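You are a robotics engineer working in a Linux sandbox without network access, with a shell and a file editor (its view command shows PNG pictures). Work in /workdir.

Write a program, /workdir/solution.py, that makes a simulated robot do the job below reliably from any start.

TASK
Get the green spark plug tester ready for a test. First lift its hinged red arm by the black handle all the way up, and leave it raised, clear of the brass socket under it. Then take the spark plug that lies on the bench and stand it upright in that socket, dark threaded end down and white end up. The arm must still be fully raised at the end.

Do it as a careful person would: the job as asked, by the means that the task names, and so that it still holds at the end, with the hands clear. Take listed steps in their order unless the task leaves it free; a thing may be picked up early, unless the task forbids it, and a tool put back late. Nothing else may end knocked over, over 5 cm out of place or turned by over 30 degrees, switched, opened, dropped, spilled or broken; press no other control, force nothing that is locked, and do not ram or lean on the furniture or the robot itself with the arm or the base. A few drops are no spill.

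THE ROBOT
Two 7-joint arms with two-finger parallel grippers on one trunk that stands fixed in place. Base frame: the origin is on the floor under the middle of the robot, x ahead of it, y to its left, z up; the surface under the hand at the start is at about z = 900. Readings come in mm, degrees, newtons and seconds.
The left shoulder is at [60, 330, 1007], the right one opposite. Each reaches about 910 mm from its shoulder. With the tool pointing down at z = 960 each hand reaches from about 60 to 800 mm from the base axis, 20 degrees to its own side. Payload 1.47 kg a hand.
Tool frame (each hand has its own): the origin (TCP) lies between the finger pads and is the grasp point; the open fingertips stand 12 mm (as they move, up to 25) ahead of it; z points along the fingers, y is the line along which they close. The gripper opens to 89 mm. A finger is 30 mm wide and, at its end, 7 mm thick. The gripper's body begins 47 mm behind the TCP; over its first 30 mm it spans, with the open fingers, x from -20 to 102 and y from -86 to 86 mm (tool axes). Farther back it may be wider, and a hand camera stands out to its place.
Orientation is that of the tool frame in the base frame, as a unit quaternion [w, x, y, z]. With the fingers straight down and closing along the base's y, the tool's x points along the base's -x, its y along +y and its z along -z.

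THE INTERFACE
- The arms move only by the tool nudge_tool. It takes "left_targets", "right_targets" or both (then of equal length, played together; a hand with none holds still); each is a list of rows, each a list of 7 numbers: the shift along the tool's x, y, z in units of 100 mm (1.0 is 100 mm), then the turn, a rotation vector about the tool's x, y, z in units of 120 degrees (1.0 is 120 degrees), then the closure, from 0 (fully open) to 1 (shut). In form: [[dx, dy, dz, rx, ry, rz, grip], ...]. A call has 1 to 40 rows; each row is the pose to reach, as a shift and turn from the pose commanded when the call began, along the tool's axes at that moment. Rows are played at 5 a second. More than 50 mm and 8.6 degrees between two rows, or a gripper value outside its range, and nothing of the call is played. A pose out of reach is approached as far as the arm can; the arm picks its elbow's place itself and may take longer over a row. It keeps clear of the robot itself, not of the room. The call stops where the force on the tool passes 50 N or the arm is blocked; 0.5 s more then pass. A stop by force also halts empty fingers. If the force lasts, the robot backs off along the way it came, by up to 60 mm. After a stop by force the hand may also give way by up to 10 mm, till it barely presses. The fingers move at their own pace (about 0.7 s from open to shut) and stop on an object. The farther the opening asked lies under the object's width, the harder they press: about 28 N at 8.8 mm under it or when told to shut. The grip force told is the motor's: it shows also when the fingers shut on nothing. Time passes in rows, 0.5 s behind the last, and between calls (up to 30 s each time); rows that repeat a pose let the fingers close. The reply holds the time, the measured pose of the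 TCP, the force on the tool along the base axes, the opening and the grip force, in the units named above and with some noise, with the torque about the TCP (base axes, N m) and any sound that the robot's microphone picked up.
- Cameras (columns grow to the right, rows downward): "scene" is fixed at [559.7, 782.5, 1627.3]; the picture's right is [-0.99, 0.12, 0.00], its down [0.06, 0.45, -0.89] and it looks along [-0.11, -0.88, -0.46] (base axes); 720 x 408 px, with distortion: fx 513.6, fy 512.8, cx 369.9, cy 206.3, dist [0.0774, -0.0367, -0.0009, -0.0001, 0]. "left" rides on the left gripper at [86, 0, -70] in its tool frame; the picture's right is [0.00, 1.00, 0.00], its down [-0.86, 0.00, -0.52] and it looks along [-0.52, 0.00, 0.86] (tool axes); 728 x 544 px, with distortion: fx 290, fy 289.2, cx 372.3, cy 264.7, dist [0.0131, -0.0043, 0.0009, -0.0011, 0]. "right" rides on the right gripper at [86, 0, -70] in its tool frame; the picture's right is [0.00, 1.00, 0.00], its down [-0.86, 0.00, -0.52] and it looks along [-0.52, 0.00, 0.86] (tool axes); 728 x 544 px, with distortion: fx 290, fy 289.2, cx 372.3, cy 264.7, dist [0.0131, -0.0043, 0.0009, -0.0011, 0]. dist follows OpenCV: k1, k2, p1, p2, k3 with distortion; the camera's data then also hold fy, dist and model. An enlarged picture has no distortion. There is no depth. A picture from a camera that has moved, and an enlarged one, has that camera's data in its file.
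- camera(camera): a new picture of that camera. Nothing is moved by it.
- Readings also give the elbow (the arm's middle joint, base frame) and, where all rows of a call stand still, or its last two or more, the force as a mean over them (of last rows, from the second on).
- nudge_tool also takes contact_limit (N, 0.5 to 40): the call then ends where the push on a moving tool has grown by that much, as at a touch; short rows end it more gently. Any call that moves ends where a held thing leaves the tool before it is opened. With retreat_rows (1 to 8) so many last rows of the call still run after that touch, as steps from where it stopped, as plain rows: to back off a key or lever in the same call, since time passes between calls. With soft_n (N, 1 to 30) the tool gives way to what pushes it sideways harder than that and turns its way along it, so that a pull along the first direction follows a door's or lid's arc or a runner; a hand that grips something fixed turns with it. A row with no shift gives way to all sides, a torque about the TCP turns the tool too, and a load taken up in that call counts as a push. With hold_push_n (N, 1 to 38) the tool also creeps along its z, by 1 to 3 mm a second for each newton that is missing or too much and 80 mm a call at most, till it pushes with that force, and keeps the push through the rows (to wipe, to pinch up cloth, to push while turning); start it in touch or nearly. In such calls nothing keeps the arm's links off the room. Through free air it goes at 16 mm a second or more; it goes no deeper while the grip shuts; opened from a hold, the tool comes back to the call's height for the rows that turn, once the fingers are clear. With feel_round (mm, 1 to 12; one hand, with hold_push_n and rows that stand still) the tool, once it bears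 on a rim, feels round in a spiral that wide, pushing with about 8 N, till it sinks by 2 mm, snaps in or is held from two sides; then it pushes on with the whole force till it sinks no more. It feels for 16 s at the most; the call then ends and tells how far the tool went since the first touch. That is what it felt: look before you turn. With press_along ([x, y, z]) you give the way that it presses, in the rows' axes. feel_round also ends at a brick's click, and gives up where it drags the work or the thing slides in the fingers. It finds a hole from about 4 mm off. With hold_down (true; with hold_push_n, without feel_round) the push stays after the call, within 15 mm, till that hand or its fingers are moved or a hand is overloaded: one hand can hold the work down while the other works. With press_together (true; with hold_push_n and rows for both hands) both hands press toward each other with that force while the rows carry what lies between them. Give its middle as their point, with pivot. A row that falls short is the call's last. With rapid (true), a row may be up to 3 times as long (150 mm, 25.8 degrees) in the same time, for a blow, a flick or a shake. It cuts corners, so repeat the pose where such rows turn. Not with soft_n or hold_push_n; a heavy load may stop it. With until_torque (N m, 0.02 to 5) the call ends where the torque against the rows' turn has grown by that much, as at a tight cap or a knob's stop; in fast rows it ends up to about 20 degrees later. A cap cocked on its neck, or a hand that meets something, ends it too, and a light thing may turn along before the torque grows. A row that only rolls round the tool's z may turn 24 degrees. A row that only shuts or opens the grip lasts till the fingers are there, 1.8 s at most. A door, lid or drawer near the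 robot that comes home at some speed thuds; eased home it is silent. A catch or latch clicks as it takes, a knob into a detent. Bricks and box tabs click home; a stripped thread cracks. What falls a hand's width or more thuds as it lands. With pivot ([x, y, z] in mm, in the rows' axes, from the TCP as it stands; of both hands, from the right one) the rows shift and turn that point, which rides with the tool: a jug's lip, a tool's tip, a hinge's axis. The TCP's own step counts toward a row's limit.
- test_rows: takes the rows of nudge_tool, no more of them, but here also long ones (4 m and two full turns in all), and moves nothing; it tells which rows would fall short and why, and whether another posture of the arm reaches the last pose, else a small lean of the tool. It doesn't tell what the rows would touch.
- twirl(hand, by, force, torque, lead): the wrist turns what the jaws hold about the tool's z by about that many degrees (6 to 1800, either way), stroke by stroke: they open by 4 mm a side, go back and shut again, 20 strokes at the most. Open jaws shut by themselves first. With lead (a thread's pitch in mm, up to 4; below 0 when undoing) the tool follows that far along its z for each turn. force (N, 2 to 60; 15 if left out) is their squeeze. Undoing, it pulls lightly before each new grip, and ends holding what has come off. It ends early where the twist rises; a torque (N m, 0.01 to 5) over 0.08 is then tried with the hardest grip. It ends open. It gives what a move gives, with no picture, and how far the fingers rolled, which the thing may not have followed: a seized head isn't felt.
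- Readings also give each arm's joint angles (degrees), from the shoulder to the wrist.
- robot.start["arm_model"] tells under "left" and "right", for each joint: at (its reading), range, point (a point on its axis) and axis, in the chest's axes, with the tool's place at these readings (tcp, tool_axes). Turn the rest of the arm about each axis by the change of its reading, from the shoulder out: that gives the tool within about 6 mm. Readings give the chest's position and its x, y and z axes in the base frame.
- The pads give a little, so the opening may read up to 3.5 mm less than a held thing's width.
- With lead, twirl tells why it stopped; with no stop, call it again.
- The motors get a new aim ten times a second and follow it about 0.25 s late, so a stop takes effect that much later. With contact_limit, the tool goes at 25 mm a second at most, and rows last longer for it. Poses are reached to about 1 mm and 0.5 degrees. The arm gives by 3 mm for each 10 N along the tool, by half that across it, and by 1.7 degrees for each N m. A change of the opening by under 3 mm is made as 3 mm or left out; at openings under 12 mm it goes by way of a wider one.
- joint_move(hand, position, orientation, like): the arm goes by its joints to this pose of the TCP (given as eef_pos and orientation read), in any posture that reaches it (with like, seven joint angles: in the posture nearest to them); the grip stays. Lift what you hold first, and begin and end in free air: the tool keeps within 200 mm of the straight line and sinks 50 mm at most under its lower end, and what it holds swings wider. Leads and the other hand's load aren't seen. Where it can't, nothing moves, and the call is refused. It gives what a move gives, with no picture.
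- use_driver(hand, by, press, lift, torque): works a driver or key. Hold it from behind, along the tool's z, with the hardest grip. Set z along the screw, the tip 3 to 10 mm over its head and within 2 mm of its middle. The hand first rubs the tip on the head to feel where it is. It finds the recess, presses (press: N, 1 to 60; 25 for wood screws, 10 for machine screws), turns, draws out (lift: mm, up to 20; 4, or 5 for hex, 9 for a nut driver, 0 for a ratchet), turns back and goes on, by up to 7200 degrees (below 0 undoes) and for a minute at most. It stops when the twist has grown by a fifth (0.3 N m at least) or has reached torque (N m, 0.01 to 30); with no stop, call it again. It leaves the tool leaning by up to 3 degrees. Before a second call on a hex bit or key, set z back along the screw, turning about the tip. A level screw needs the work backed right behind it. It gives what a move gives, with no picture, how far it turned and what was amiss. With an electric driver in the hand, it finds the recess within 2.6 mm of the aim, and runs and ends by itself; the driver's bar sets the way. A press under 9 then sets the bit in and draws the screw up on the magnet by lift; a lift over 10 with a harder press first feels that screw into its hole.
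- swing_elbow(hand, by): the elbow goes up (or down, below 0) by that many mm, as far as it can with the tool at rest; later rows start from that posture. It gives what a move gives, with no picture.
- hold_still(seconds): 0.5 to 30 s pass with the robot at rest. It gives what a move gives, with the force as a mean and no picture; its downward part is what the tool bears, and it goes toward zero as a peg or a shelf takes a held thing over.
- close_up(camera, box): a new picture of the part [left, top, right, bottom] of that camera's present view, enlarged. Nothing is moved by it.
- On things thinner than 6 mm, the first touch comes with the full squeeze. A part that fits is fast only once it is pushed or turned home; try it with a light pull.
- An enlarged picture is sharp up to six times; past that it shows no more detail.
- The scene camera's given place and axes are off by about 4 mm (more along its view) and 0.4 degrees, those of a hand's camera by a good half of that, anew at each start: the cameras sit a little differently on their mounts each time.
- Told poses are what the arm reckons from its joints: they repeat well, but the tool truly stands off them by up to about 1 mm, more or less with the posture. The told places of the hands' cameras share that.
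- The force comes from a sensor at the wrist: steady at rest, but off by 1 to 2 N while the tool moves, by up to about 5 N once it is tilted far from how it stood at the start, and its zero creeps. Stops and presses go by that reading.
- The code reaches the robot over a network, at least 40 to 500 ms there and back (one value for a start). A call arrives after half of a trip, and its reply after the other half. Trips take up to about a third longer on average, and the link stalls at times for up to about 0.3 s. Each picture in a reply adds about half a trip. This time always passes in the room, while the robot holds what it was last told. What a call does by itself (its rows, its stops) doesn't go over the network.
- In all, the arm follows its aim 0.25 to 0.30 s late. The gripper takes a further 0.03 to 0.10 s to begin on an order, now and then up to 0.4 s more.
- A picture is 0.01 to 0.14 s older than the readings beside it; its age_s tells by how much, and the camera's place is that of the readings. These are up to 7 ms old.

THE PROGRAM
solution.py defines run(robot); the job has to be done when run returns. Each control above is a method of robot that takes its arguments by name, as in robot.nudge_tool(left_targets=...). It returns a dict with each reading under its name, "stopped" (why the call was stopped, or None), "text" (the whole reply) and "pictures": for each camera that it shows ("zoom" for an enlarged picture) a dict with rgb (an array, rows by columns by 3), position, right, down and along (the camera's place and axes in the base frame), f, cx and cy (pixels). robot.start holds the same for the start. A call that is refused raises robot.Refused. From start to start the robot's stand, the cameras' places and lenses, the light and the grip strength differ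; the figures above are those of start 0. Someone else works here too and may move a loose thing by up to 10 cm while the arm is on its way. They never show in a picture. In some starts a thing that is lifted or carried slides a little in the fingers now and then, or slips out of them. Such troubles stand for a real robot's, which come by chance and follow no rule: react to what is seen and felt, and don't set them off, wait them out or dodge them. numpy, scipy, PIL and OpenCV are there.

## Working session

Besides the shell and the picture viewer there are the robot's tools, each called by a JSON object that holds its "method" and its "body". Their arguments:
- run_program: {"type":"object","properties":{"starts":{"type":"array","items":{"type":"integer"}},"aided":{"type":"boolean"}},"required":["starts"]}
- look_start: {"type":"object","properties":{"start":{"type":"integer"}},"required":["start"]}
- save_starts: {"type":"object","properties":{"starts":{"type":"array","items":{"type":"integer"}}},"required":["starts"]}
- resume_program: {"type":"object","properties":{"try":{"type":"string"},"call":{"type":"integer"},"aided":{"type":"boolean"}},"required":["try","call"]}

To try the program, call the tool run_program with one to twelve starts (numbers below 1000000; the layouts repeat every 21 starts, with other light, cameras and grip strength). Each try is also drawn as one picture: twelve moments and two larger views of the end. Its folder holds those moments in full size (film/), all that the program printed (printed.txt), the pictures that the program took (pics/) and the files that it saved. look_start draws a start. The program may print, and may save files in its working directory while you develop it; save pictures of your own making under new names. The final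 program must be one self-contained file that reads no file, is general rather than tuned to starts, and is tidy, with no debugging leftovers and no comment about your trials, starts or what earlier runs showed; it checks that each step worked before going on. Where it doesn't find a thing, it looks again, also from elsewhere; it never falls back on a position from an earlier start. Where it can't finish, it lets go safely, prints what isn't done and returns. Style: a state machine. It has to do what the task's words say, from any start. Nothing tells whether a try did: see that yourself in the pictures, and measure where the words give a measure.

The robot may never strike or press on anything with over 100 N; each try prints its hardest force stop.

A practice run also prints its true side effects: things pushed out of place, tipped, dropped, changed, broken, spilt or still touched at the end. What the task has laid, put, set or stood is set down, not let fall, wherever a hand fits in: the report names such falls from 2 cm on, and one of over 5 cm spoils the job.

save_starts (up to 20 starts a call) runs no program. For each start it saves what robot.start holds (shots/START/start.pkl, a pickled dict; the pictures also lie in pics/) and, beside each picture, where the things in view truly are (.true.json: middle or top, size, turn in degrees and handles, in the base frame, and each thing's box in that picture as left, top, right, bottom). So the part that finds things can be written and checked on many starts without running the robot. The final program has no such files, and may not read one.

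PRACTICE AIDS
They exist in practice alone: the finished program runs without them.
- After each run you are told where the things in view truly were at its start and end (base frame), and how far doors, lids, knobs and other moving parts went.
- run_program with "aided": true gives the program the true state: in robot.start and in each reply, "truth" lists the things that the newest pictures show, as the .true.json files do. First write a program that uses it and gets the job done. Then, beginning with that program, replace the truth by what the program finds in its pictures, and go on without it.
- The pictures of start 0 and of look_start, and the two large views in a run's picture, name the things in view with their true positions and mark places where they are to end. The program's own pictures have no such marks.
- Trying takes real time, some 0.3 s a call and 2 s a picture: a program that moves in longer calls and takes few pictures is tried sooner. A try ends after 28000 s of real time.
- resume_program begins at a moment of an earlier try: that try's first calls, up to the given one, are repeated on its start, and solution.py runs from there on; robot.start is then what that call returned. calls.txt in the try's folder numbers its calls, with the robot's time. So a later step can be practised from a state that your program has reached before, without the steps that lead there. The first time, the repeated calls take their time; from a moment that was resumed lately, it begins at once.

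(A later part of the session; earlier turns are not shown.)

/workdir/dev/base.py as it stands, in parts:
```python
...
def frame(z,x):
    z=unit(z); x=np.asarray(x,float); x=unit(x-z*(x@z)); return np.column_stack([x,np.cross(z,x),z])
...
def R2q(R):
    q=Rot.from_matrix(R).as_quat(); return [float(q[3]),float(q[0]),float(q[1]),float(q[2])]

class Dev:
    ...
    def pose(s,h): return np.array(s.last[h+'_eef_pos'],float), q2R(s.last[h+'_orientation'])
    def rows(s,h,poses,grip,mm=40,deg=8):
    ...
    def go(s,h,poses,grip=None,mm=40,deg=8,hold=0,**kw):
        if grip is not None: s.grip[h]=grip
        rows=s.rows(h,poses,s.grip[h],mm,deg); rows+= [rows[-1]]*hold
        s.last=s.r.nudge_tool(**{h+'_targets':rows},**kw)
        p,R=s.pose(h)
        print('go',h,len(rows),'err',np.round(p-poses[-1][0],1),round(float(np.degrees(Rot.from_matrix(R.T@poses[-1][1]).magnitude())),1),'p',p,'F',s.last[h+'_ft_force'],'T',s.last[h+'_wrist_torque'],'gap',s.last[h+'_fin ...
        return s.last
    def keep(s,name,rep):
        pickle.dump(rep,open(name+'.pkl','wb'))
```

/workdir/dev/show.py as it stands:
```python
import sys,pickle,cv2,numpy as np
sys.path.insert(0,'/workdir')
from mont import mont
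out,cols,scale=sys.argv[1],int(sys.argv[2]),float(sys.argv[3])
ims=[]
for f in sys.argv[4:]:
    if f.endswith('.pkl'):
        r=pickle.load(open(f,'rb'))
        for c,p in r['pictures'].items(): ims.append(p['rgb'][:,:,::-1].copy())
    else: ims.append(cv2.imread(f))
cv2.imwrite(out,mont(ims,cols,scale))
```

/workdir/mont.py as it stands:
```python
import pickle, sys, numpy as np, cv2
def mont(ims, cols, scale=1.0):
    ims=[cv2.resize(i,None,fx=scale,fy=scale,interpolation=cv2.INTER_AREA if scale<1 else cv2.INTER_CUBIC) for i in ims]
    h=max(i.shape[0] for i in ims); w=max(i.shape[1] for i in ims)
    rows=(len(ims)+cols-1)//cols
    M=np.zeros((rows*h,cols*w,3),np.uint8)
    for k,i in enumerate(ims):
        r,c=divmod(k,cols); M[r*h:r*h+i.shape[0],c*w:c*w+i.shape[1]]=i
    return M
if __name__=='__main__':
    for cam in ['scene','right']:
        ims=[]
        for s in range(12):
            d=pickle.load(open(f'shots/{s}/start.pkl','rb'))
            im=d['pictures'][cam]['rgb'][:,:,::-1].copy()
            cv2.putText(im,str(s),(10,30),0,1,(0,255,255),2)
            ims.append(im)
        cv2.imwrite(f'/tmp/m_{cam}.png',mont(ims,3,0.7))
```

View /tmp/a.png

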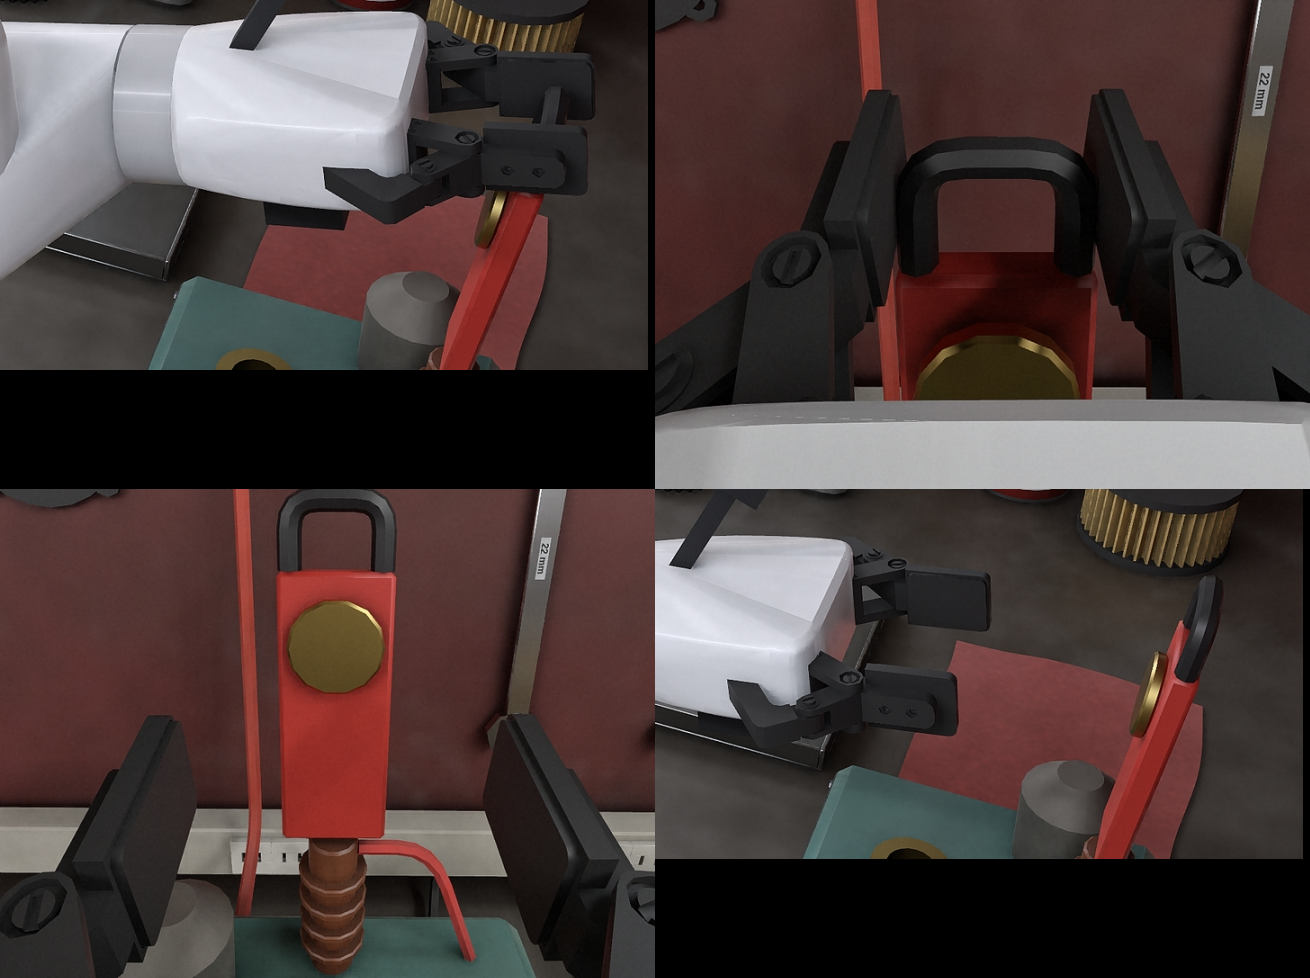

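```bash
cd /workdir/dev; cat >> base.py <<'E'

def zoom(d,cam,P,half,name):
    robot=d.r
    pic=robot.camera(camera=cam)['pictures'][cam]
    v=P-pic['position']; u=pic['cx']+pic['f']*(v@pic['right'])/(v@pic['along']); w=pic['cy']+pic['f']*(v@pic['down'])/(v@pic['along'])
    H,W=pic['rgb'].shape[:2]
    r=robot.close_up(camera=cam,box=[int(max(0,u-half)),int(max(0,w-half*.75)),int(min(W,u+half)),int(min(H,w+half*.75))])
    d.keep(name,r); return r
def ang(r):
    return [t['now'] for t in r.get('truth',[]) if t['name']=='plug lead arm']
E
cat > p4.py <<'E'
def run(robot):
    d=Dev(robot)
    T={t['name']:t for t in robot.start['truth']}
    piv=np.array(T['plug lead arm']['pivot'])
    def P(a,r=141,back=13,yaw=0):
        pit=5+7*a/95
        t=np.radians(a); z=np.array([np.cos(np.radians(pit))*np.cos(np.radians(yaw)),np.cos(np.radians(pit))*np.sin(np.radians(yaw)),np.sin(np.radians(pit))])
        return piv+r*np.array([-np.cos(t),0,np.sin(t)])-back*z, frame(z,[0,0,1])
    p,R=P(0)
    d.last=robot.joint_move(hand='right',position=[float(v) for v in p+[-100,0,40]],orientation=R2q(R),like=[15,10,20,110,-130,55,130])
    d.last=robot.joint_move(hand='left',position=[700.,200.,1190.],orientation=R2q(frame([0.6,-0.7,0.3],[0,0,1])))
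    print(d.last['left_joint angles'])
    d.go('right',[(p,R)],mm=15,grip=0.15)
    zoom(d,'left',p,110,'a0')
    d.go('right',[(p,R)],grip=0.6,hold=3)
    F0=np.array([0,0,0.]); r=141
    zoom(d,'left',p,110,'a1')
    for a in (8,16,24,32,40,48,56,64,72,80,85):
        rep=d.go('right',[P(a,r)],mm=5,hold=2)
        t=np.radians(a); Fr=np.array(rep['right_ft_force'])@[-np.cos(t),0,np.sin(t)]
        if a in (24,48,64,80): rep=zoom(d,'left',P(a)[0],110,'b%d'%a)
        print('   a',a,'r',round(r,1),'Fr',round(Fr,1),ang(rep))
        r+=Fr/5
    rep=d.go('right',[P(a,r) for a in (90,95,100)],mm=2,contact_limit=6)
    print(rep['text'].split('chest axes')[1][55:])
    print(ang(zoom(d,'left',P(95)[0],110,'c')))
    d.go('right',[d.pose('right')],grip=0.15,hold=3)
    print(ang(zoom(d,'left',P(95)[0],110,'d')))
    d.go('right',[P(95,back=120)],mm=10)
E
cat base.py p4.py > ../solution.py
```

```text
(no output)
```

{"method": "run_program", "body": {"starts": [1], "aided": true}}

```text
start 1: the program ran to its end; ended at 47 s after 34 calls; force stops 0; side effects: none; picture: runs/006_start1/film.png
truly, at the start (base frame, mm): plug lead arm middle [792.0, 0.0, 1108.0], turned to -0.0 degrees (shut 0.0, open 95.0); spark plug middle [400.0, 40.0, 909.0], turned 0.0 degrees; plug tester socket top [770.0, 0.0, 1020.0], turned -90.0 degrees
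truly, at the end (base frame, mm): plug lead arm middle [865.0, 0.0, 1177.0], turned to 95.0 degrees (shut 0.0, open 95.0); spark plug middle [400.0, 40.0, 909.0], turned 0.0 degrees; plug tester socket top [770.0, 0.0, 1020.0], turned -90.0 degrees; plug blast button middle [697.0, 70.0, 945.0], slid to -0.0 (shut 0.0, open 5.0); spark test button middle [697.0, -70.0, 945.0], slid to -0.0 (shut 0.0, open 5.0); spanner middle [1023.0, -150.0, 1207.0], turned 180.0 degrees; steel parts tray middle [600.0, 320.0, 910.0], turned -90.0 degrees; red bench rag middle [822.0, 313.0, 901.0], its own corners [[729.0, 224.0, 901.0], [906.0, 219.0, 902.0], [913.0, 396.0, 901.0], [736.0, 402.0, 901.0]], 100% lying open; head gasket middle [1027.0, 200.0, 1298.0], turned -90.0 degrees; tank sealer tin middle [873.0, 316.0, 1500.0], turned -83.0 degrees; tail bulb middle [600.0, -200.0, 925.0], turned 0.0 degrees; spray can middle [869.0, 193.0, 1558.0], turned -83.0 degrees; spanner middle [1023.0, -293.0, 1207.0], turned 180.0 degrees; head gasket middle [1027.0, 400.0, 1320.0], turned -90.0 degrees; bulb tester dial middle [706.0, -310.0, 955.0], turned to 0.0 degrees (shut 0.0, open 120.0); bolt middle [566.0, -241.0, 906.0], turned -16.0 degrees
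truly, parts that move: plug lead arm turns from 0 (shut) to 95 (open) degrees: -0 at the start, -0 to 95 on the way, 95 at the end; plug blast button slides from 0 (shut) to 5 (open) mm: -0 at the start, -0 to -0 on the way, -0 at the end; spark test button slides from 0 (shut) to 5 (open) mm: -0 at the start, -0 to -0 on the way, -0 at the end; bulb tester dial turns from 0 (shut) to 120 (open) degrees: 0 at the start, 0 to 0 on the way, 0 at the end
   a 32 r 140.5 Fr -2.4 [33.5]
go right 6 err [ 0.2  0.  -0.9] 0.2 p [ 740.1    0.  1196.3] F [1.4, 3.4, -3.3] T [-0.03, 0.28, -0.06] gap 48.1 27.7 q [17.5, 23.2, 19.1, 88.7, -131.3, 47.0, 128.1] stop None pics []
   a 40 r 140.0 Fr -3.2 [41.8]
go right 6 err [-0.5  0.2 -1.2] 0.1 p [7.5340e+02 2.0000e-01 1.2094e+03] F [1.8, 3.8, -4.6] T [-0.1, 0.28, -0.25] gap 48.1 28.2 q [17.3, 25.3, 18.9, 84.3, -131.4, 45.4, 126.3] stop None pics []
   a 48 r 139.4 Fr -4.6 [49.9]
go right 7 err [-0.1  0.  -0.7] 0.4 p [ 769.6    0.  1221. ] F [1.6, 3.8, -6.0] T [-0.04, 0.34, -0.36] gap 48.1 28.0 q [16.9, 28.0, 18.8, 78.8, -130.9, 42.9, 123.8] stop None pics []
   a 56 r 138.4 Fr -5.9 [58.2]
go right 6 err [-0.8  0.3 -0.2] 0.3 p [7.862e+02 3.000e-01 1.230e+03] F [1.3, 3.6, -6.9] T [0.11, 0.34, 0.25] gap 48.1 27.8 q [17.0, 31.5, 18.8, 72.9, -130.7, 41.8, 121.9] stop None pics []
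   a 64 r 137.3 Fr -6.8 [66.3]
go right 6 err [-0.7  0.1  0.5] 0.1 p [8.0450e+02 1.0000e-01 1.2364e+03] F [0.4, 3.7, -6.5] T [0.02, 0.33, 0.19] gap 48.1 28.1 q [17.0, 35.7, 18.7, 66.2, -130.8, 39.8, 119.8] stop None pics []
   a 72 r 135.9 Fr -6.3 [74.6]
go right 6 err [ 0.7 -0.1  1.1] 0.6 p [ 8.2460e+02 -1.0000e-01  1.2403e+03] F [-0.4, 3.6, -7.0] T [-0.08, 0.3, -0.37] gap 48.1 27.4 q [17.3, 40.9, 18.6, 58.2, -132.0, 37.8, 118.6] stop None pics []
   a 80 r 134.7 Fr -6.8 [83.2]
go right 5 err [-0.8  0.1  1.9] 0.4 p [8.3480e+02 1.0000e-01 1.2411e+03] F [-0.3, 3.9, -7.2] T [-0.13, 0.26, -0.18] gap 48.1 27.9 q [17.5, 44.1, 18.9, 53.2, -131.2, 36.5, 116.4] stop None pics []
   a 85 r 133.3 Fr -7.1 [87.2]
go right 19 err [-15.2   0.2   4.4] 0.4 p [8.5500e+02 2.0000e-01 1.2405e+03] F [-0.1, 3.5, -4.2] T [0.03, 0.08, 0.32] gap 48.1 27.8 q [18.4, 52.2, 19.6, 40.6, -129.3, 33.4, 110.9] stop stopped in row 14 (right hand): the force on the tool changed by as much as was asked; the commanded pose now lies on the row's line, as far along as the tool got pics []
.0001, 1.0]]
stopped in row 14 (right hand): the force on the tool changed by as much as was asked; the commanded pose now lies on the row's line, as far along as the tool got
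[95.0]
go right 4 err [0.  0.  0.1] 0.2 p [8.5500e+02 2.0000e-01 1.2406e+03] F [0.3, 0.3, 0.5] T [0.0, 0.06, -0.05] gap 75.7 0.0 q [18.4, 52.3, 19.7, 40.4, -129.1, 33.4, 110.6] stop None pics []
[95.0]
go right 11 err [-0.3 -1.5 -1. ] 0.6 p [ 754.6   -1.5 1223.5] F [0.1, 0.4, 0.3] T [0.01, 0.04, -0.09] gap 75.7 0.0 q [18.9, 25.5, 17.2, 83.6, -134.5, 47.9, 128.9] stop None pics []
```

```bash
cd /workdir; head -12 runs/006_start1/printed.txt | cut -c1-260; python3 dev/show.py /tmp/a.png 3 0.65 runs/006_start1/{a0,a1,b24,b48,b64,b80,c,d}.pkl
```

```text
[-8.1, 10.8, 5.0, 111.9, 126.6, 70.9, -135.8]
go right 8 err [-0.2 -0.3  0. ] 0.4 p [ 7.0580e+02 -3.0000e-01  1.1079e+03] F [0.0, 0.2, 0.1] T [-0.01, 0.01, -0.03] gap 75.9 0.1 q [19.0, 21.9, 19.5, 102.0, -133.7, 54.6, 136.5] stop None pics []
go right 4 err [-0.1 -0.1  0. ] 0.3 p [ 7.0590e+02 -1.0000e-01  1.1079e+03] F [1.6, 2.3, 0.5] T [0.27, 0.03, 0.0] gap 48.1 28.1 q [18.9, 21.8, 19.4, 102.1, -134.4, 54.4, 136.8] stop None pics []
go right 6 err [0.1 0.2 0.5] 0.5 p [7.0750e+02 2.0000e-01 1.1279e+03] F [-0.5, 0.4, -1.4] T [0.14, 0.14, -0.49] gap 48.1 28.0 q [18.6, 20.7, 19.5, 100.6, -132.9, 52.5, 134.5] stop None pics []
   a 8 r 141 Fr 0.3 [8.6]
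go right 6 err [-0.1  0.3 -0.7] 0.2 p [7.1140e+02 3.0000e-01 1.1458e+03] F [0.7, 0.2, -1.6] T [-0.09, 0.11, 0.68] gap 48.1 28.0 q [18.4, 20.5, 19.5, 98.7, -132.3, 51.6, 132.9] stop None pics []
   a 16 r 141.1 Fr -1.1 [16.6]
go right 7 err [ 0.7  0.1 -0.1] 0.3 p [7.1910e+02 1.0000e-01 1.1647e+03] F [1.3, 0.6, -1.2] T [-0.05, 0.05, 0.65] gap 48.1 28.2 q [18.2, 20.8, 19.3, 96.0, -132.2, 50.5, 131.5] stop None pics []
   a 24 r 140.8 Fr -1.7 [25.6]
go right 6 err [ 0.1  0.  -0.5] 0.2 p [ 728.1    0.  1181.3] F [1.2, 2.9, -2.7] T [-0.2, 0.23, -0.39] gap 48.1 28.0 q [17.7, 21.6, 19.3, 92.6, -131.3, 48.3, 129.5] stop None pics []
   a 32 r 140.5 Fr -2.4 [33.5]
go right 6 err [ 0.2  0.  -0.9] 0.2 p [ 740.1    0.  1196.3] F [1.4, 3.4, -3.3] T [-0.03, 0.28, -0.06] gap 48.1 27.7 q [17.5, 23.2, 19.1, 88.7, -131.3, 47.0, 128.1] stop None pics []
```

View /tmp/a.png

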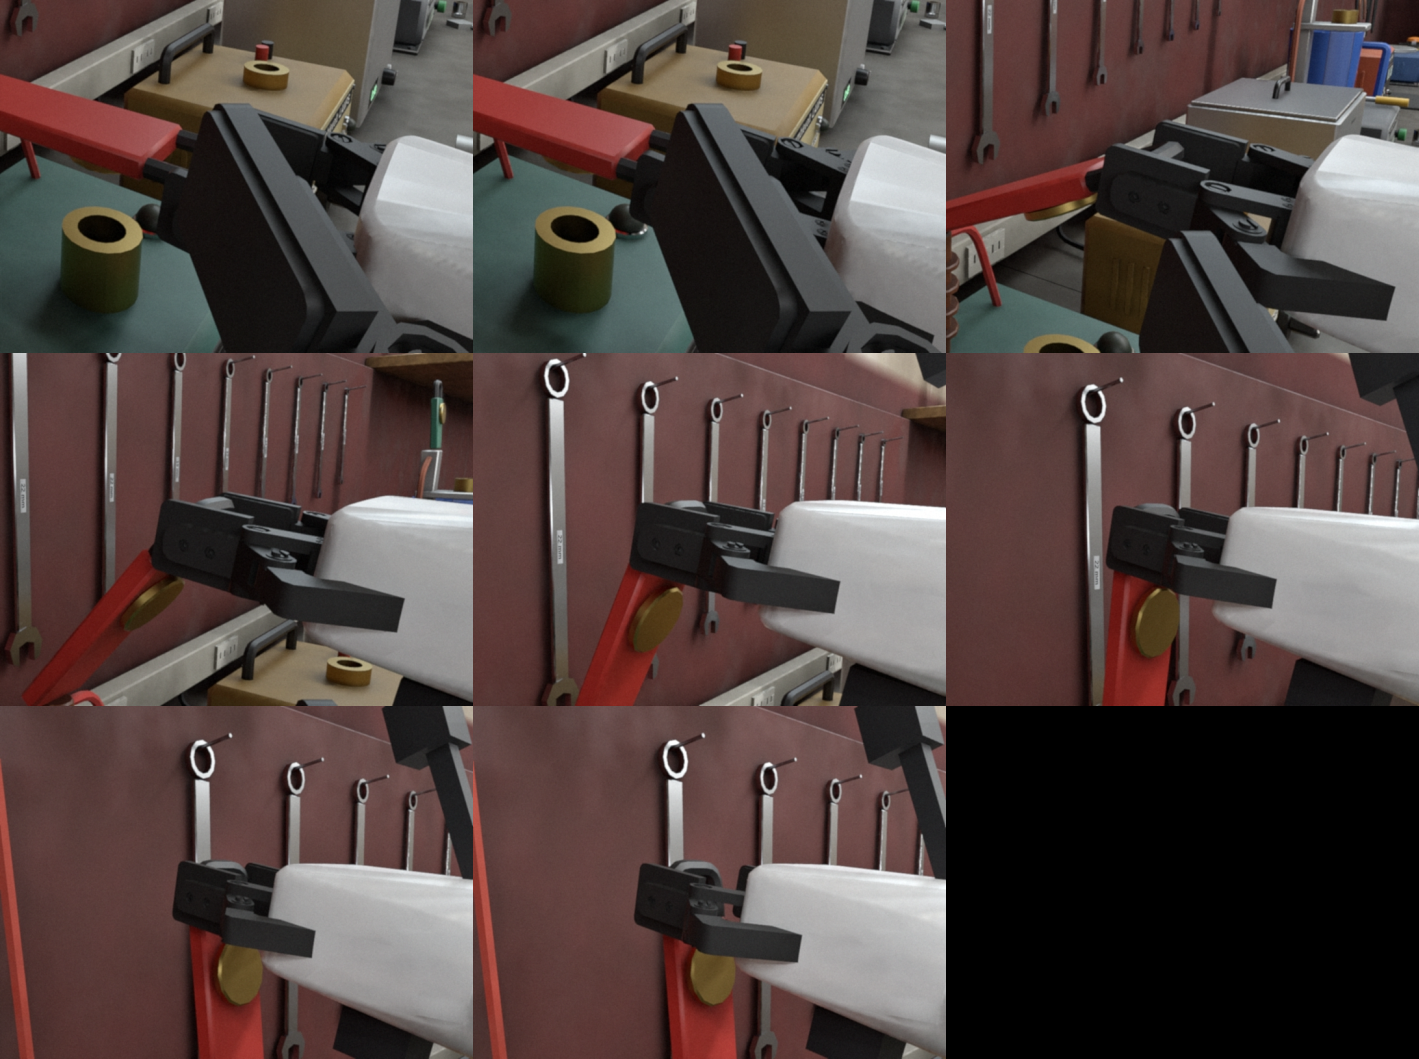

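```bash
cd /workdir/dev; cat > p5.py <<'E'
def tr(r,n='spark plug'):
    return [{k:t[k] for k in ('centre','yaw','tilt')} for t in r.get('truth',[]) if t['name']==n]
def run(robot):
    d=Dev(robot)
    S=np.array([770.,0,1020]); C=np.array([400.,40,909]); w=np.array([0,1.,0])
    d.last=robot.joint_move(hand='left',position=[450.,330.,1250.],orientation=R2q(frame([0,0,-1],[-1,0,0])))
    d.go('right',[(np.array([600,-30,1200.]),d.pose('right')[1])],grip=0)
    R=frame([0,0,-1],w); G=C+20*w
    d.last=robot.joint_move(hand='right',position=[float(v) for v in G+[0,0,130]],orientation=R2q(R))
    print(d.last['right_joint angles'])
    zoom(d,'right',C,120,'a')
    d.go('right',[(G+[0,0,45],R)],grip=0.55,mm=20)
    zoom(d,'right',C,160,'b')
    r=d.go('right',[(G+[0,0,8],R)],mm=3,contact_limit=4)
    p=d.pose('right')[0]
    d.go('right',[(p+[0,0,3],R)])
    r=d.go('right',[(p+[0,0,3],R)],grip=1,hold=2)
    print(tr(zoom(d,'right',C,180,'c')))
    r=d.go('right',[(p+[0,0,60],R)],mm=10)
    print(tr(zoom(d,'right',p+[0,-20,42],180,'d')))
    off=R.T@(C-(p+[0,0,3])); print('off',off)
    R2=frame([np.cos(.45),np.sin(.45),0],[0,0,1])
    T=S+[0,0,40]-R2@off
    print(robot.test_rows(right_targets=d.rows('right',[(np.array([480,20,1100.]),frame([0.3,.7,-.7],[0,0,1])),(T+[-120,-50,70],R2)],1))['text'])
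    d.go('right',[(np.array([480,20,1100.]),frame([0.3,.7,-.7],[0,0,1])),(T+[-120,-50,70],R2)])
    d.go('right',[(T+[0,0,55],R2)],mm=20)
    print(tr(zoom(d,'right',S+[0,0,70],160,'e')))
    d.last=robot.joint_move(hand='left',position=[float(v) for v in S+[-85,160,100]],orientation=R2q(frame([0.45,-0.9,0.1],[0,0,1])))
    print(d.last['left_joint angles'])
    print(tr(zoom(d,'left',S+[0,0,70],100,'f')))
    r=d.go('right',[(T+[0,0,-6],R2)],mm=3,contact_limit=4)
    print(r['text'].split('chest axes')[1][55:])
    print(tr(zoom(d,'left',S+[0,0,70],100,'g')))
    d.go('right',[d.pose('right')],grip=0.6,hold=2)
    print(tr(zoom(d,'left',S+[0,0,70],100,'h')))
    d.go('right',[(d.pose('right')[0]-R2[:,2]*80,R2)],mm=10)
    print(tr(zoom(d,'right',S+[0,0,50],100,'i')))
E
cat base.py p5.py > ../solution.py; tail -3 ../runs/006_start1/calls.txt
```

```text
32 43.5 s camera
33 43.7 s close_up
34 46.8 s nudge_tool
```

{"method": "resume_program", "body": {"try": "runs/006_start1", "call": 34, "aided": true}}

```text
start 1: the program ran to its end; ended at 88 s after 33 calls; force stops 0; side effects: none; picture: runs/007_start1/film.png
truly, at the start (base frame, mm): plug lead arm middle [792.0, 0.0, 1108.0], turned to -0.0 degrees (shut 0.0, open 95.0); spark plug middle [400.0, 40.0, 909.0], turned 0.0 degrees; plug tester socket top [770.0, 0.0, 1020.0], turned -90.0 degrees
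truly, at the end (base frame, mm): plug lead arm middle [865.0, 0.0, 1177.0], turned to 95.0 degrees (shut 0.0, open 95.0); spark plug middle [456.0, -75.0, 909.0], turned 165.0 degrees; plug tester socket top [770.0, 0.0, 1020.0], turned -90.0 degrees; spark test button middle [697.0, -70.0, 945.0], slid to -0.0 (shut 0.0, open 5.0); plug blast button middle [697.0, 70.0, 945.0], slid to -0.0 (shut 0.0, open 5.0); tail bulb middle [600.0, -200.0, 925.0], turned 0.0 degrees; steel parts tray middle [600.0, 320.0, 910.0], turned -90.0 degrees; bolt middle [566.0, -241.0, 906.0], turned -16.0 degrees; red bench rag middle [822.0, 313.0, 901.0], its own corners [[729.0, 224.0, 901.0], [906.0, 219.0, 902.0], [913.0, 396.0, 901.0], [736.0, 402.0, 901.0]], 100% lying open; spanner middle [1023.0, -150.0, 1207.0], turned 180.0 degrees; head gasket middle [1027.0, 200.0, 1298.0], turned -90.0 degrees; spanner middle [1023.0, -293.0, 1207.0], turned 180.0 degrees
truly, parts that move: plug lead arm turns from 0 (shut) to 95 (open) degrees: -0 at the start, -0 to 95 on the way, 95 at the end; plug blast button slides from 0 (shut) to 5 (open) mm: -0 at the start, -0 to -0 on the way, -0 at the end; spark test button slides from 0 (shut) to 5 (open) mm: -0 at the start, -0 to -0 on the way, -0 at the end; bulb tester dial turns from 0 (shut) to 120 (open) degrees: 0 at the start, 0 to 0 on the way, 0 at the end; bulb test button slides from 0 (shut) to 5 (open) mm: -0 at the start, -0 to -0 on the way, -0 at the end
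0.02, -0.01, 0.0] gap 40.0 0.1 q [37.8, 10.0, 11.9, 107.0, -2.2, 63.5, -39.4] stop None pics []
go right 13 err [0.1 0.1 7.3] 0.1 p [400.1  60.1 924.3] F [0.1, 0.0, 0.6] T [-0.05, 0.04, 0.0] gap 40.0 0.5 q [37.8, 11.5, 11.9, 110.3, -2.9, 58.4, -39.0] stop stopped in row 12 (right hand): the force on the tool changed by as much as was asked; the commanded pose now lies on the row's line, as far along as the tool got pics []
go right 1 err [ 0.  -0.3  0.3] 0.3 p [400.1  59.8 927.6] F [0.4, -0.3, 0.0] T [0.04, 0.06, 0.0] gap 40.0 0.0 q [37.8, 11.2, 11.9, 110.1, -2.8, 58.8, -39.0] stop None pics []
go right 3 err [ 0.1 -0.3  0.2] 0.3 p [400.2  59.8 927.5] F [0.3, -0.3, -0.1] T [0.03, 0.03, 0.01] gap 12.0 27.5 q [37.7, 11.6, 12.0, 109.6, -2.6, 59.4, -39.2] stop None pics []
[{'centre': [400.0, 40.0, 909.0], 'yaw': 0.0, 'tilt': 90}]
go right 6 err [-0.2  0.2 -0.3] 0.5 p [399.9  60.3 984. ] F [0.2, -0.3, -0.3] T [0.06, 0.03, 0.01] gap 12.0 28.2 q [37.3, 8.9, 12.4, 103.5, -1.9, 68.0, -40.1] stop None pics []
[{'centre': [400.0, 41.0, 965.0], 'yaw': 0.0, 'tilt': 90}]
off [-20.1  -0.1  18.3]
every row is in reach
go right 15 err [-86.6  43.  -25.4] 32.5 p [ 547.   -15.  1124.7] F [0.3, 0.4, 0.1] T [-0.01, 0.02, 0.0] gap 0.0 21.8 q [103.3, -23.0, -58.4, 129.9, 56.3, -9.2, -78.0] stop stopped in row 11 (right hand): the held thing left the tool; the commanded pose is now the measured one pics []
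go right 11 err [ 0.  -0.3  0. ] 0.2 p [ 753.6   -8.3 1135.1] F [0.5, 0.2, 0.6] T [-0.03, 0.07, -0.02] gap 0.0 22.1 q [164.0, -60.4, -100.9, 92.9, 19.2, -46.3, -75.0] stop None pics []
[{'centre': [456.0, -75.0, 909.0], 'yaw': 165.0, 'tilt': 90}]
[-22.7, 18.1, 22.3, 107.5, 104.5, 69.5, -129.6]
[{'centre': [456.0, -75.0, 909.0], 'yaw': 165.0, 'tilt': 90}]
go right 21 err [ 0.  -0.5  0.3] 0.1 p [ 753.6   -8.5 1074.4] F [0.5, 0.3, 0.0] T [0.01, -0.01, -0.02] gap 0.0 21.5 q [163.8, -68.0, -102.8, 95.7, 9.5, -50.2, -71.9] stop None pics []

[{'centre': [456.0, -75.0, 909.0], 'yaw': 165.0, 'tilt': 90}]
go right 3 err [-0.1  0.5  0.3] 0.4 p [ 753.5   -8.  1074.7] F [0.3, 0.4, 0.2] T [-0.01, 0.0, -0.05] gap 35.9 0.0 q [163.7, -67.9, -102.7, 95.8, 9.4, -49.9, -71.8] stop None pics []
[{'centre': [456.0, -75.0, 909.0], 'yaw': 165.0, 'tilt': 90}]
go right 9 err [-0.4 -0.5 -0.1] 0.0 p [ 681.1  -43.3 1074.6] F [0.2, 0.5, 0.2] T [-0.01, 0.03, -0.05] gap 35.9 0.1 q [151.6, -63.9, -98.1, 117.3, 9.3, -59.4, -68.7] stop None pics []
[{'centre': [456.0, -75.0, 909.0], 'yaw': 165.0, 'tilt': 90}]
```

```bash
cd /workdir; head -4 runs/007_start1/printed.txt | cut -c1-260; python3 dev/show.py /tmp/a.png 3 0.7 runs/007_start1/{a,b,c,d,e,f}.pkl
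```

```text
go right 4 err [ 0.6 -0.5 -0.6] 0.1 p [ 600.6  -30.5 1199.4] F [0.1, 0.2, 0.1] T [0.01, 0.02, -0.05] gap 88.9 0.1 q [21.0, -1.7, 19.8, 120.9, -130.0, 57.4, 137.5] stop None pics []
[38.2, 7.6, 11.6, 96.1, -1.7, 76.4, -39.9]
go right 5 err [-0.8  0.2  0.5] 0.3 p [399.2  60.2 954.5] F [0.0, 0.3, 0.7] T [-0.02, -0.01, 0.0] gap 40.0 0.1 q [37.8, 10.0, 11.9, 107.0, -2.2, 63.5, -39.4] stop None pics []
go right 13 err [0.1 0.1 7.3] 0.1 p [400.1  60.1 924.3] F [0.1, 0.0, 0.6] T [-0.05, 0.04, 0.0] gap 40.0 0.5 q [37.8, 11.5, 11.9, 110.3, -2.9, 58.4, -39.0] stop stopped in row 12 (right hand): the force on the tool changed by as much as was asked; the commanded
```

View /tmp/a.png

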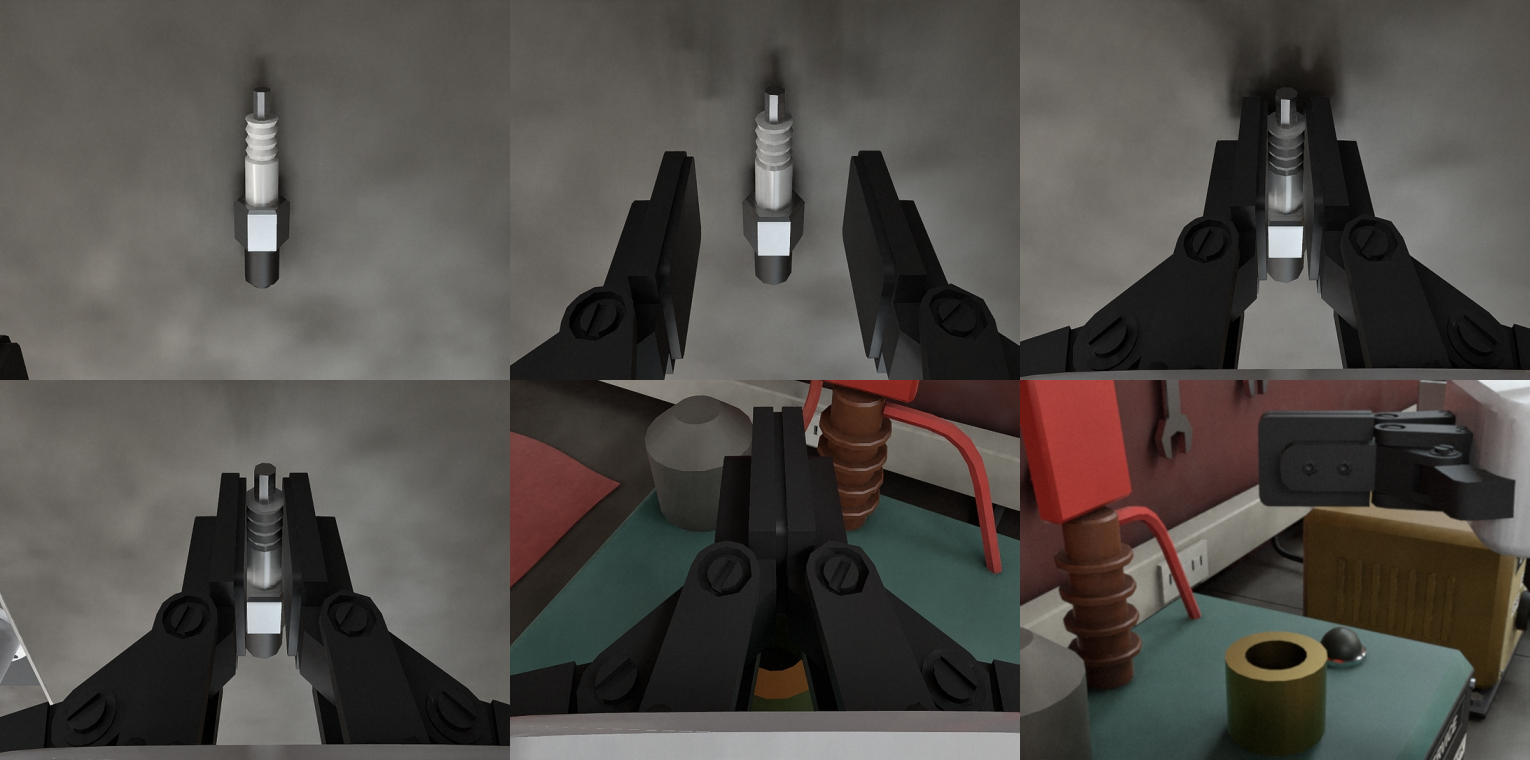

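```bash
cd /workdir/dev; cat ../runs/007_start1/calls.txt | grep -B1 joint; grep -B1 joint ../runs/006_start1/calls.txt; cat > t4.py <<'E'
from base import *; from kin import Kin
st=pickle.load(open('../shots/1/start.pkl','rb'))
K=Kin(st,'right'); KL=Kin(st,'left')
np.set_printoptions(precision=0,suppress=True,linewidth=200)
def Z(yaw,pit):
    y,p=np.radians([yaw,pit]); return np.array([np.cos(p)*np.cos(y),np.cos(p)*np.sin(y),np.sin(p)])
def path(K,q0,q1):
    P=np.array([K.fk(q0+(q1-q0)*t)[0] for t in np.linspace(0,1,21)]); return 'min',P.min(0),'max',P.max(0),'mid',P[10]
for S in ([770,0,1020],[720,0,1020],[770,-50,1020],[770,50,1020]):
  S=np.array(S,float); print('S',S)
  for yaw in (40,50):
    R=frame(Z(yaw,0),[0,0,1])
    q=np.array([0,15,20,105,120,55,-130.])
    for nm,off in (('stage',-R[:,2]*130+[0,0,130]),('hover',-R[:,2]*18+[0,0,115]),('seat',-R[:,2]*18+[0,0,60])):
        q,e,ea=K.ik(S+off,R,q); Pn=K.fk(q)[2]; print('  ',yaw,nm,q,round(e,1),Pn[3],Pn[4])
        if nm=='stage': qs=q
    for pit in (-25,20):
        R2=frame(Z(yaw,pit),[0,0,1]); q2,e,ea=K.ik(S+[0,0,60]-R2[:,2]*18,R2,q); Pn=K.fk(q2)[2]; print('      pit',pit,q2,round(e,1),Pn[3],Pn[4],Pn[6])
S=np.array([770,0,1020.]); R=frame(Z(45,0),[0,0,1]); qs,_,_=K.ik(S-R[:,2]*130+[0,0,130],R,[0,15,20,105,120,55,-130.])
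for py in range(0,360,45):
    R=frame([0,0,-1],Z(py,0)); j7=(48-py+180)%360-180
    q,e,ea=K.ik([400,60,1060],R,[48,8,0,96,0,76,j7]); print(py,q,round(e,1),*path(K,q,qs))
E
python3 t4.py
```

```text
1 6.2 s joint_move
2 9.6 s joint_move
--
34 46.8 s nudge_tool
35 50.3 s joint_move
36 51.8 s nudge_tool
37 56.1 s joint_move
--
55 74.1 s close_up
56 77.3 s joint_move
1 6.2 s joint_move
2 9.6 s joint_move
S [ 770.    0. 1020.]
   40 stage [  -0.    4.   18.  113.  137.   34. -144.] 0.0 [ 129. -314. 1296.] [ 453. -208. 1211.]
   40 hover [   7.   26.   20.   86.  139.   24. -150.] 0.0 [ 230. -292. 1249.] [ 543. -141. 1201.]
   40 seat [   7.   29.   18.   90.  144.   30. -157.] 0.0 [ 241. -292. 1240.] [ 548. -148. 1150.]
      pit -25 [ 12.  28.  18.  86.  65.   7. -78.] 0.0 [ 234. -275. 1242.] [ 533. -102. 1177.] [ 653.  -98. 1151.]
      pit 20 [   5.   35.   18.   97.  154.   60. -169.] 0.0 [ 267. -297. 1219.] [ 551. -166. 1060.] [ 649. -101. 1023.]
   50 stage [  -4.    8.   16.  110.  119.   45. -131.] 0.0 [ 152. -322. 1290.] [ 484. -252. 1200.]
   50 hover [   4.   27.   19.   86.  119.   33. -133.] 0.0 [ 237. -299. 1244.] [ 557. -167. 1187.]
   50 seat [   4.   31.   18.   89.  124.   37. -141.] 0.0 [ 251. -301. 1234.] [ 563. -172. 1139.]
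      pit -25 [ 14.  29.  10.  83.  71.  23. -86.] 0.0 [ 238. -276. 1239.] [ 556. -137. 1187.] [ 672. -116. 1151.]
      pit 20 [   0.   38.   20.   92.  139.   62. -159.] 0.0 [ 280. -311. 1207.] [ 573. -191. 1056.] [ 669. -121. 1023.]
S [ 720.    0. 1020.]
   40 stage [  -1.   -6.   20.  123.  141.   35. -144.] 0.0 [  80. -313. 1303.] [ 403. -208. 1212.]
   40 hover [   3.   17.   23.   98.  146.   26. -156.] 0.0 [ 190. -302. 1273.] [ 497. -146. 1204.]
   40 seat [   4.   20.   22.  103.  150.   33. -162.] 0.0 [ 205. -301. 1265.] [ 502. -152. 1152.]
      pit -25 [ -1.  22.  36.  98.  71.   0. -85.] 0.0 [ 209. -301. 1263.] [ 485.  -98. 1186.] [ 603.  -98. 1151.]
      pit 20 [   2.   27.   21.  109.  157.   65. -172.] 0.0 [ 237. -304. 1245.] [ 503. -169. 1060.] [ 599. -101. 1023.]
   50 stage [  -5.   -1.   16.  121.  122.   47. -132.] 0.0 [ 105. -319. 1301.] [ 434. -252. 1201.]
   50 hover [   2.   18.   21.   99.  126.   35. -139.] 0.0 [ 197. -307. 1270.] [ 511. -170. 1192.]
   50 seat [   2.   22.   20.  102.  131.   40. -147.] 0.0 [ 214. -307. 1261.] [ 518. -176. 1143.]
      pit -25 [  8.  20.  19.  95.  76.  19. -92.] 0.0 [ 203. -292. 1265.] [ 508. -134. 1195.] [ 622. -116. 1151.]
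      pit 20 [  -1.   30.   21.  106.  142.   67. -162.] 0.0 [ 249. -315. 1236.] [ 526. -194. 1057.] [ 619. -121. 1023.]
S [ 770.  -50. 1020.]
   40 stage [  -4.    1.   16.  117.  130.   39. -138.] 0.0 [ 117. -320. 1299.] [ 449. -253. 1207.]
   40 hover [   2.   22.   19.   92.  133.   29. -144.] 0.0 [ 215. -308. 1260.] [ 539. -186. 1197.]
   40 seat [   2.   25.   18.   96.  139.   34. -152.] 0.0 [ 229. -309. 1251.] [ 544. -193. 1147.]
      pit -25 [  7.  24.  18.  90.  73.  12. -86.] 0.0 [ 223. -293. 1253.] [ 536. -148. 1187.] [ 653. -148. 1151.]
      pit 20 [  -1.   32.   18.  101.  149.   63. -166.] 0.0 [ 259. -316. 1228.] [ 548. -212. 1059.] [ 649. -151. 1023.]
   50 stage [  -8.    7.   13.  112.  114.   51. -128.] 0.0 [ 145. -330. 1292.] [ 482. -300. 1197.]
   50 hover [  -0.   24.   17.   91.  116.   39. -130.] 0.0 [ 226. -315. 1253.] [ 555. -216. 1184.]
   50 seat [  -1.   28.   17.   94.  121.   42. -138.] 0.0 [ 241. -317. 1243.] [ 561. -220. 1137.]
      pit -25 [  8.  25.  10.  87.  73.  28. -90.] 0.0 [ 229. -295. 1249.] [ 558. -185. 1192.] [ 672. -166. 1151.]
      pit 20 [  -5.   36.   19.   96.  135.   66. -155.] 0.0 [ 272. -330. 1215.] [ 571. -238. 1054.] [ 669. -171. 1023.]
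S [ 770.   50. 1020.]
   40 stage [   4.    7.   20.  108.  145.   29. -151.] 0.0 [ 145. -306. 1291.] [ 458. -164. 1216.]
   40 hover [  12.   31.   20.   78.  145.   19. -157.] 0.0 [ 245. -273. 1233.] [ 548.  -97. 1205.]
   40 seat [  12.   33.   18.   83.  150.   26. -163.] 0.0 [ 254. -272. 1225.] [ 553. -103. 1153.]
      pit -25 [  11.   69.  100.   26.   91.  -48. -175.] 3.4 [ 315. -226. 1121.] [ 606.  -85. 1257.] [ 650.  -48. 1147.]
      pit 20 [  10.   38.   18.   91.  158.   57. -173.] 0.0 [ 274. -275. 1206.] [ 554. -119. 1060.] [ 649.  -51. 1023.]
   50 stage [   0.   11.   18.  106.  123.   39. -134.] 0.0 [ 163. -313. 1286.] [ 486. -204. 1203.]
   50 hover [   9.   32.   20.   79.  121.   27. -136.] 0.0 [ 250. -280. 1230.] [ 559. -119. 1189.]
   50 seat [   9.   35.   19.   83.  128.   32. -144.] 0.0 [ 262. -281. 1220.] [ 566. -124. 1142.]
      pit -25 [ 20.  33.   8.  78.  67.  20. -80.] 0.0 [ 247. -253. 1225.] [ 555.  -90. 1180.] [ 672.  -66. 1151.]
      pit 20 [   5.   41.   21.   87.  142.   58. -162.] 0.0 [ 288. -291. 1194.] [ 576. -144. 1057.] [ 669.  -71. 1023.]
0 [49.  8.  0. 93. -0. 80. 49.] 0.0 min [ 395.  -92. 1058.] max [ 678.  117. 1162.] mid [ 480.  112. 1123.]
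45 [49.  8.  0. 93. -0. 80.  4.] 0.0 min [ 395.  -92. 1058.] max [ 678.  117. 1162.] mid [ 480.  112. 1123.]
90 [ 49.   8.   0.  93.  -0.  80. -41.] 0.0 min [ 395.  -92. 1058.] max [ 678.  117. 1162.] mid [ 480.  112. 1123.]
135 [ 49.   8.   0.  93.  -0.  80. -86.] 0.0 min [ 395.  -92. 1058.] max [ 678.  117. 1162.] mid [ 480.  112. 1123.]
180 [  49.    8.    0.   93.   -0.   80. -131.] 0.0 min [ 395.  -92. 1058.] max [ 678.  117. 1162.] mid [ 480.  112. 1123.]
225 [  45.    8.    5.   92.   -1.   80. -175.] 0.0 min [ 395.  -92. 1058.] max [ 678.  117. 1162.] mid [ 479.  112. 1123.]
270 [ 49.   8.   0.  92.  -0.  80. 139.] 0.0 min [ 395.  -92. 1058.] max [ 678.  117. 1162.] mid [ 480.  112. 1123.]
315 [49.  8.  0. 92. -0. 80. 94.] 0.0 min [ 395.  -92. 1058.] max [ 678.  117. 1162.] mid [ 480.  112. 1123.]
```

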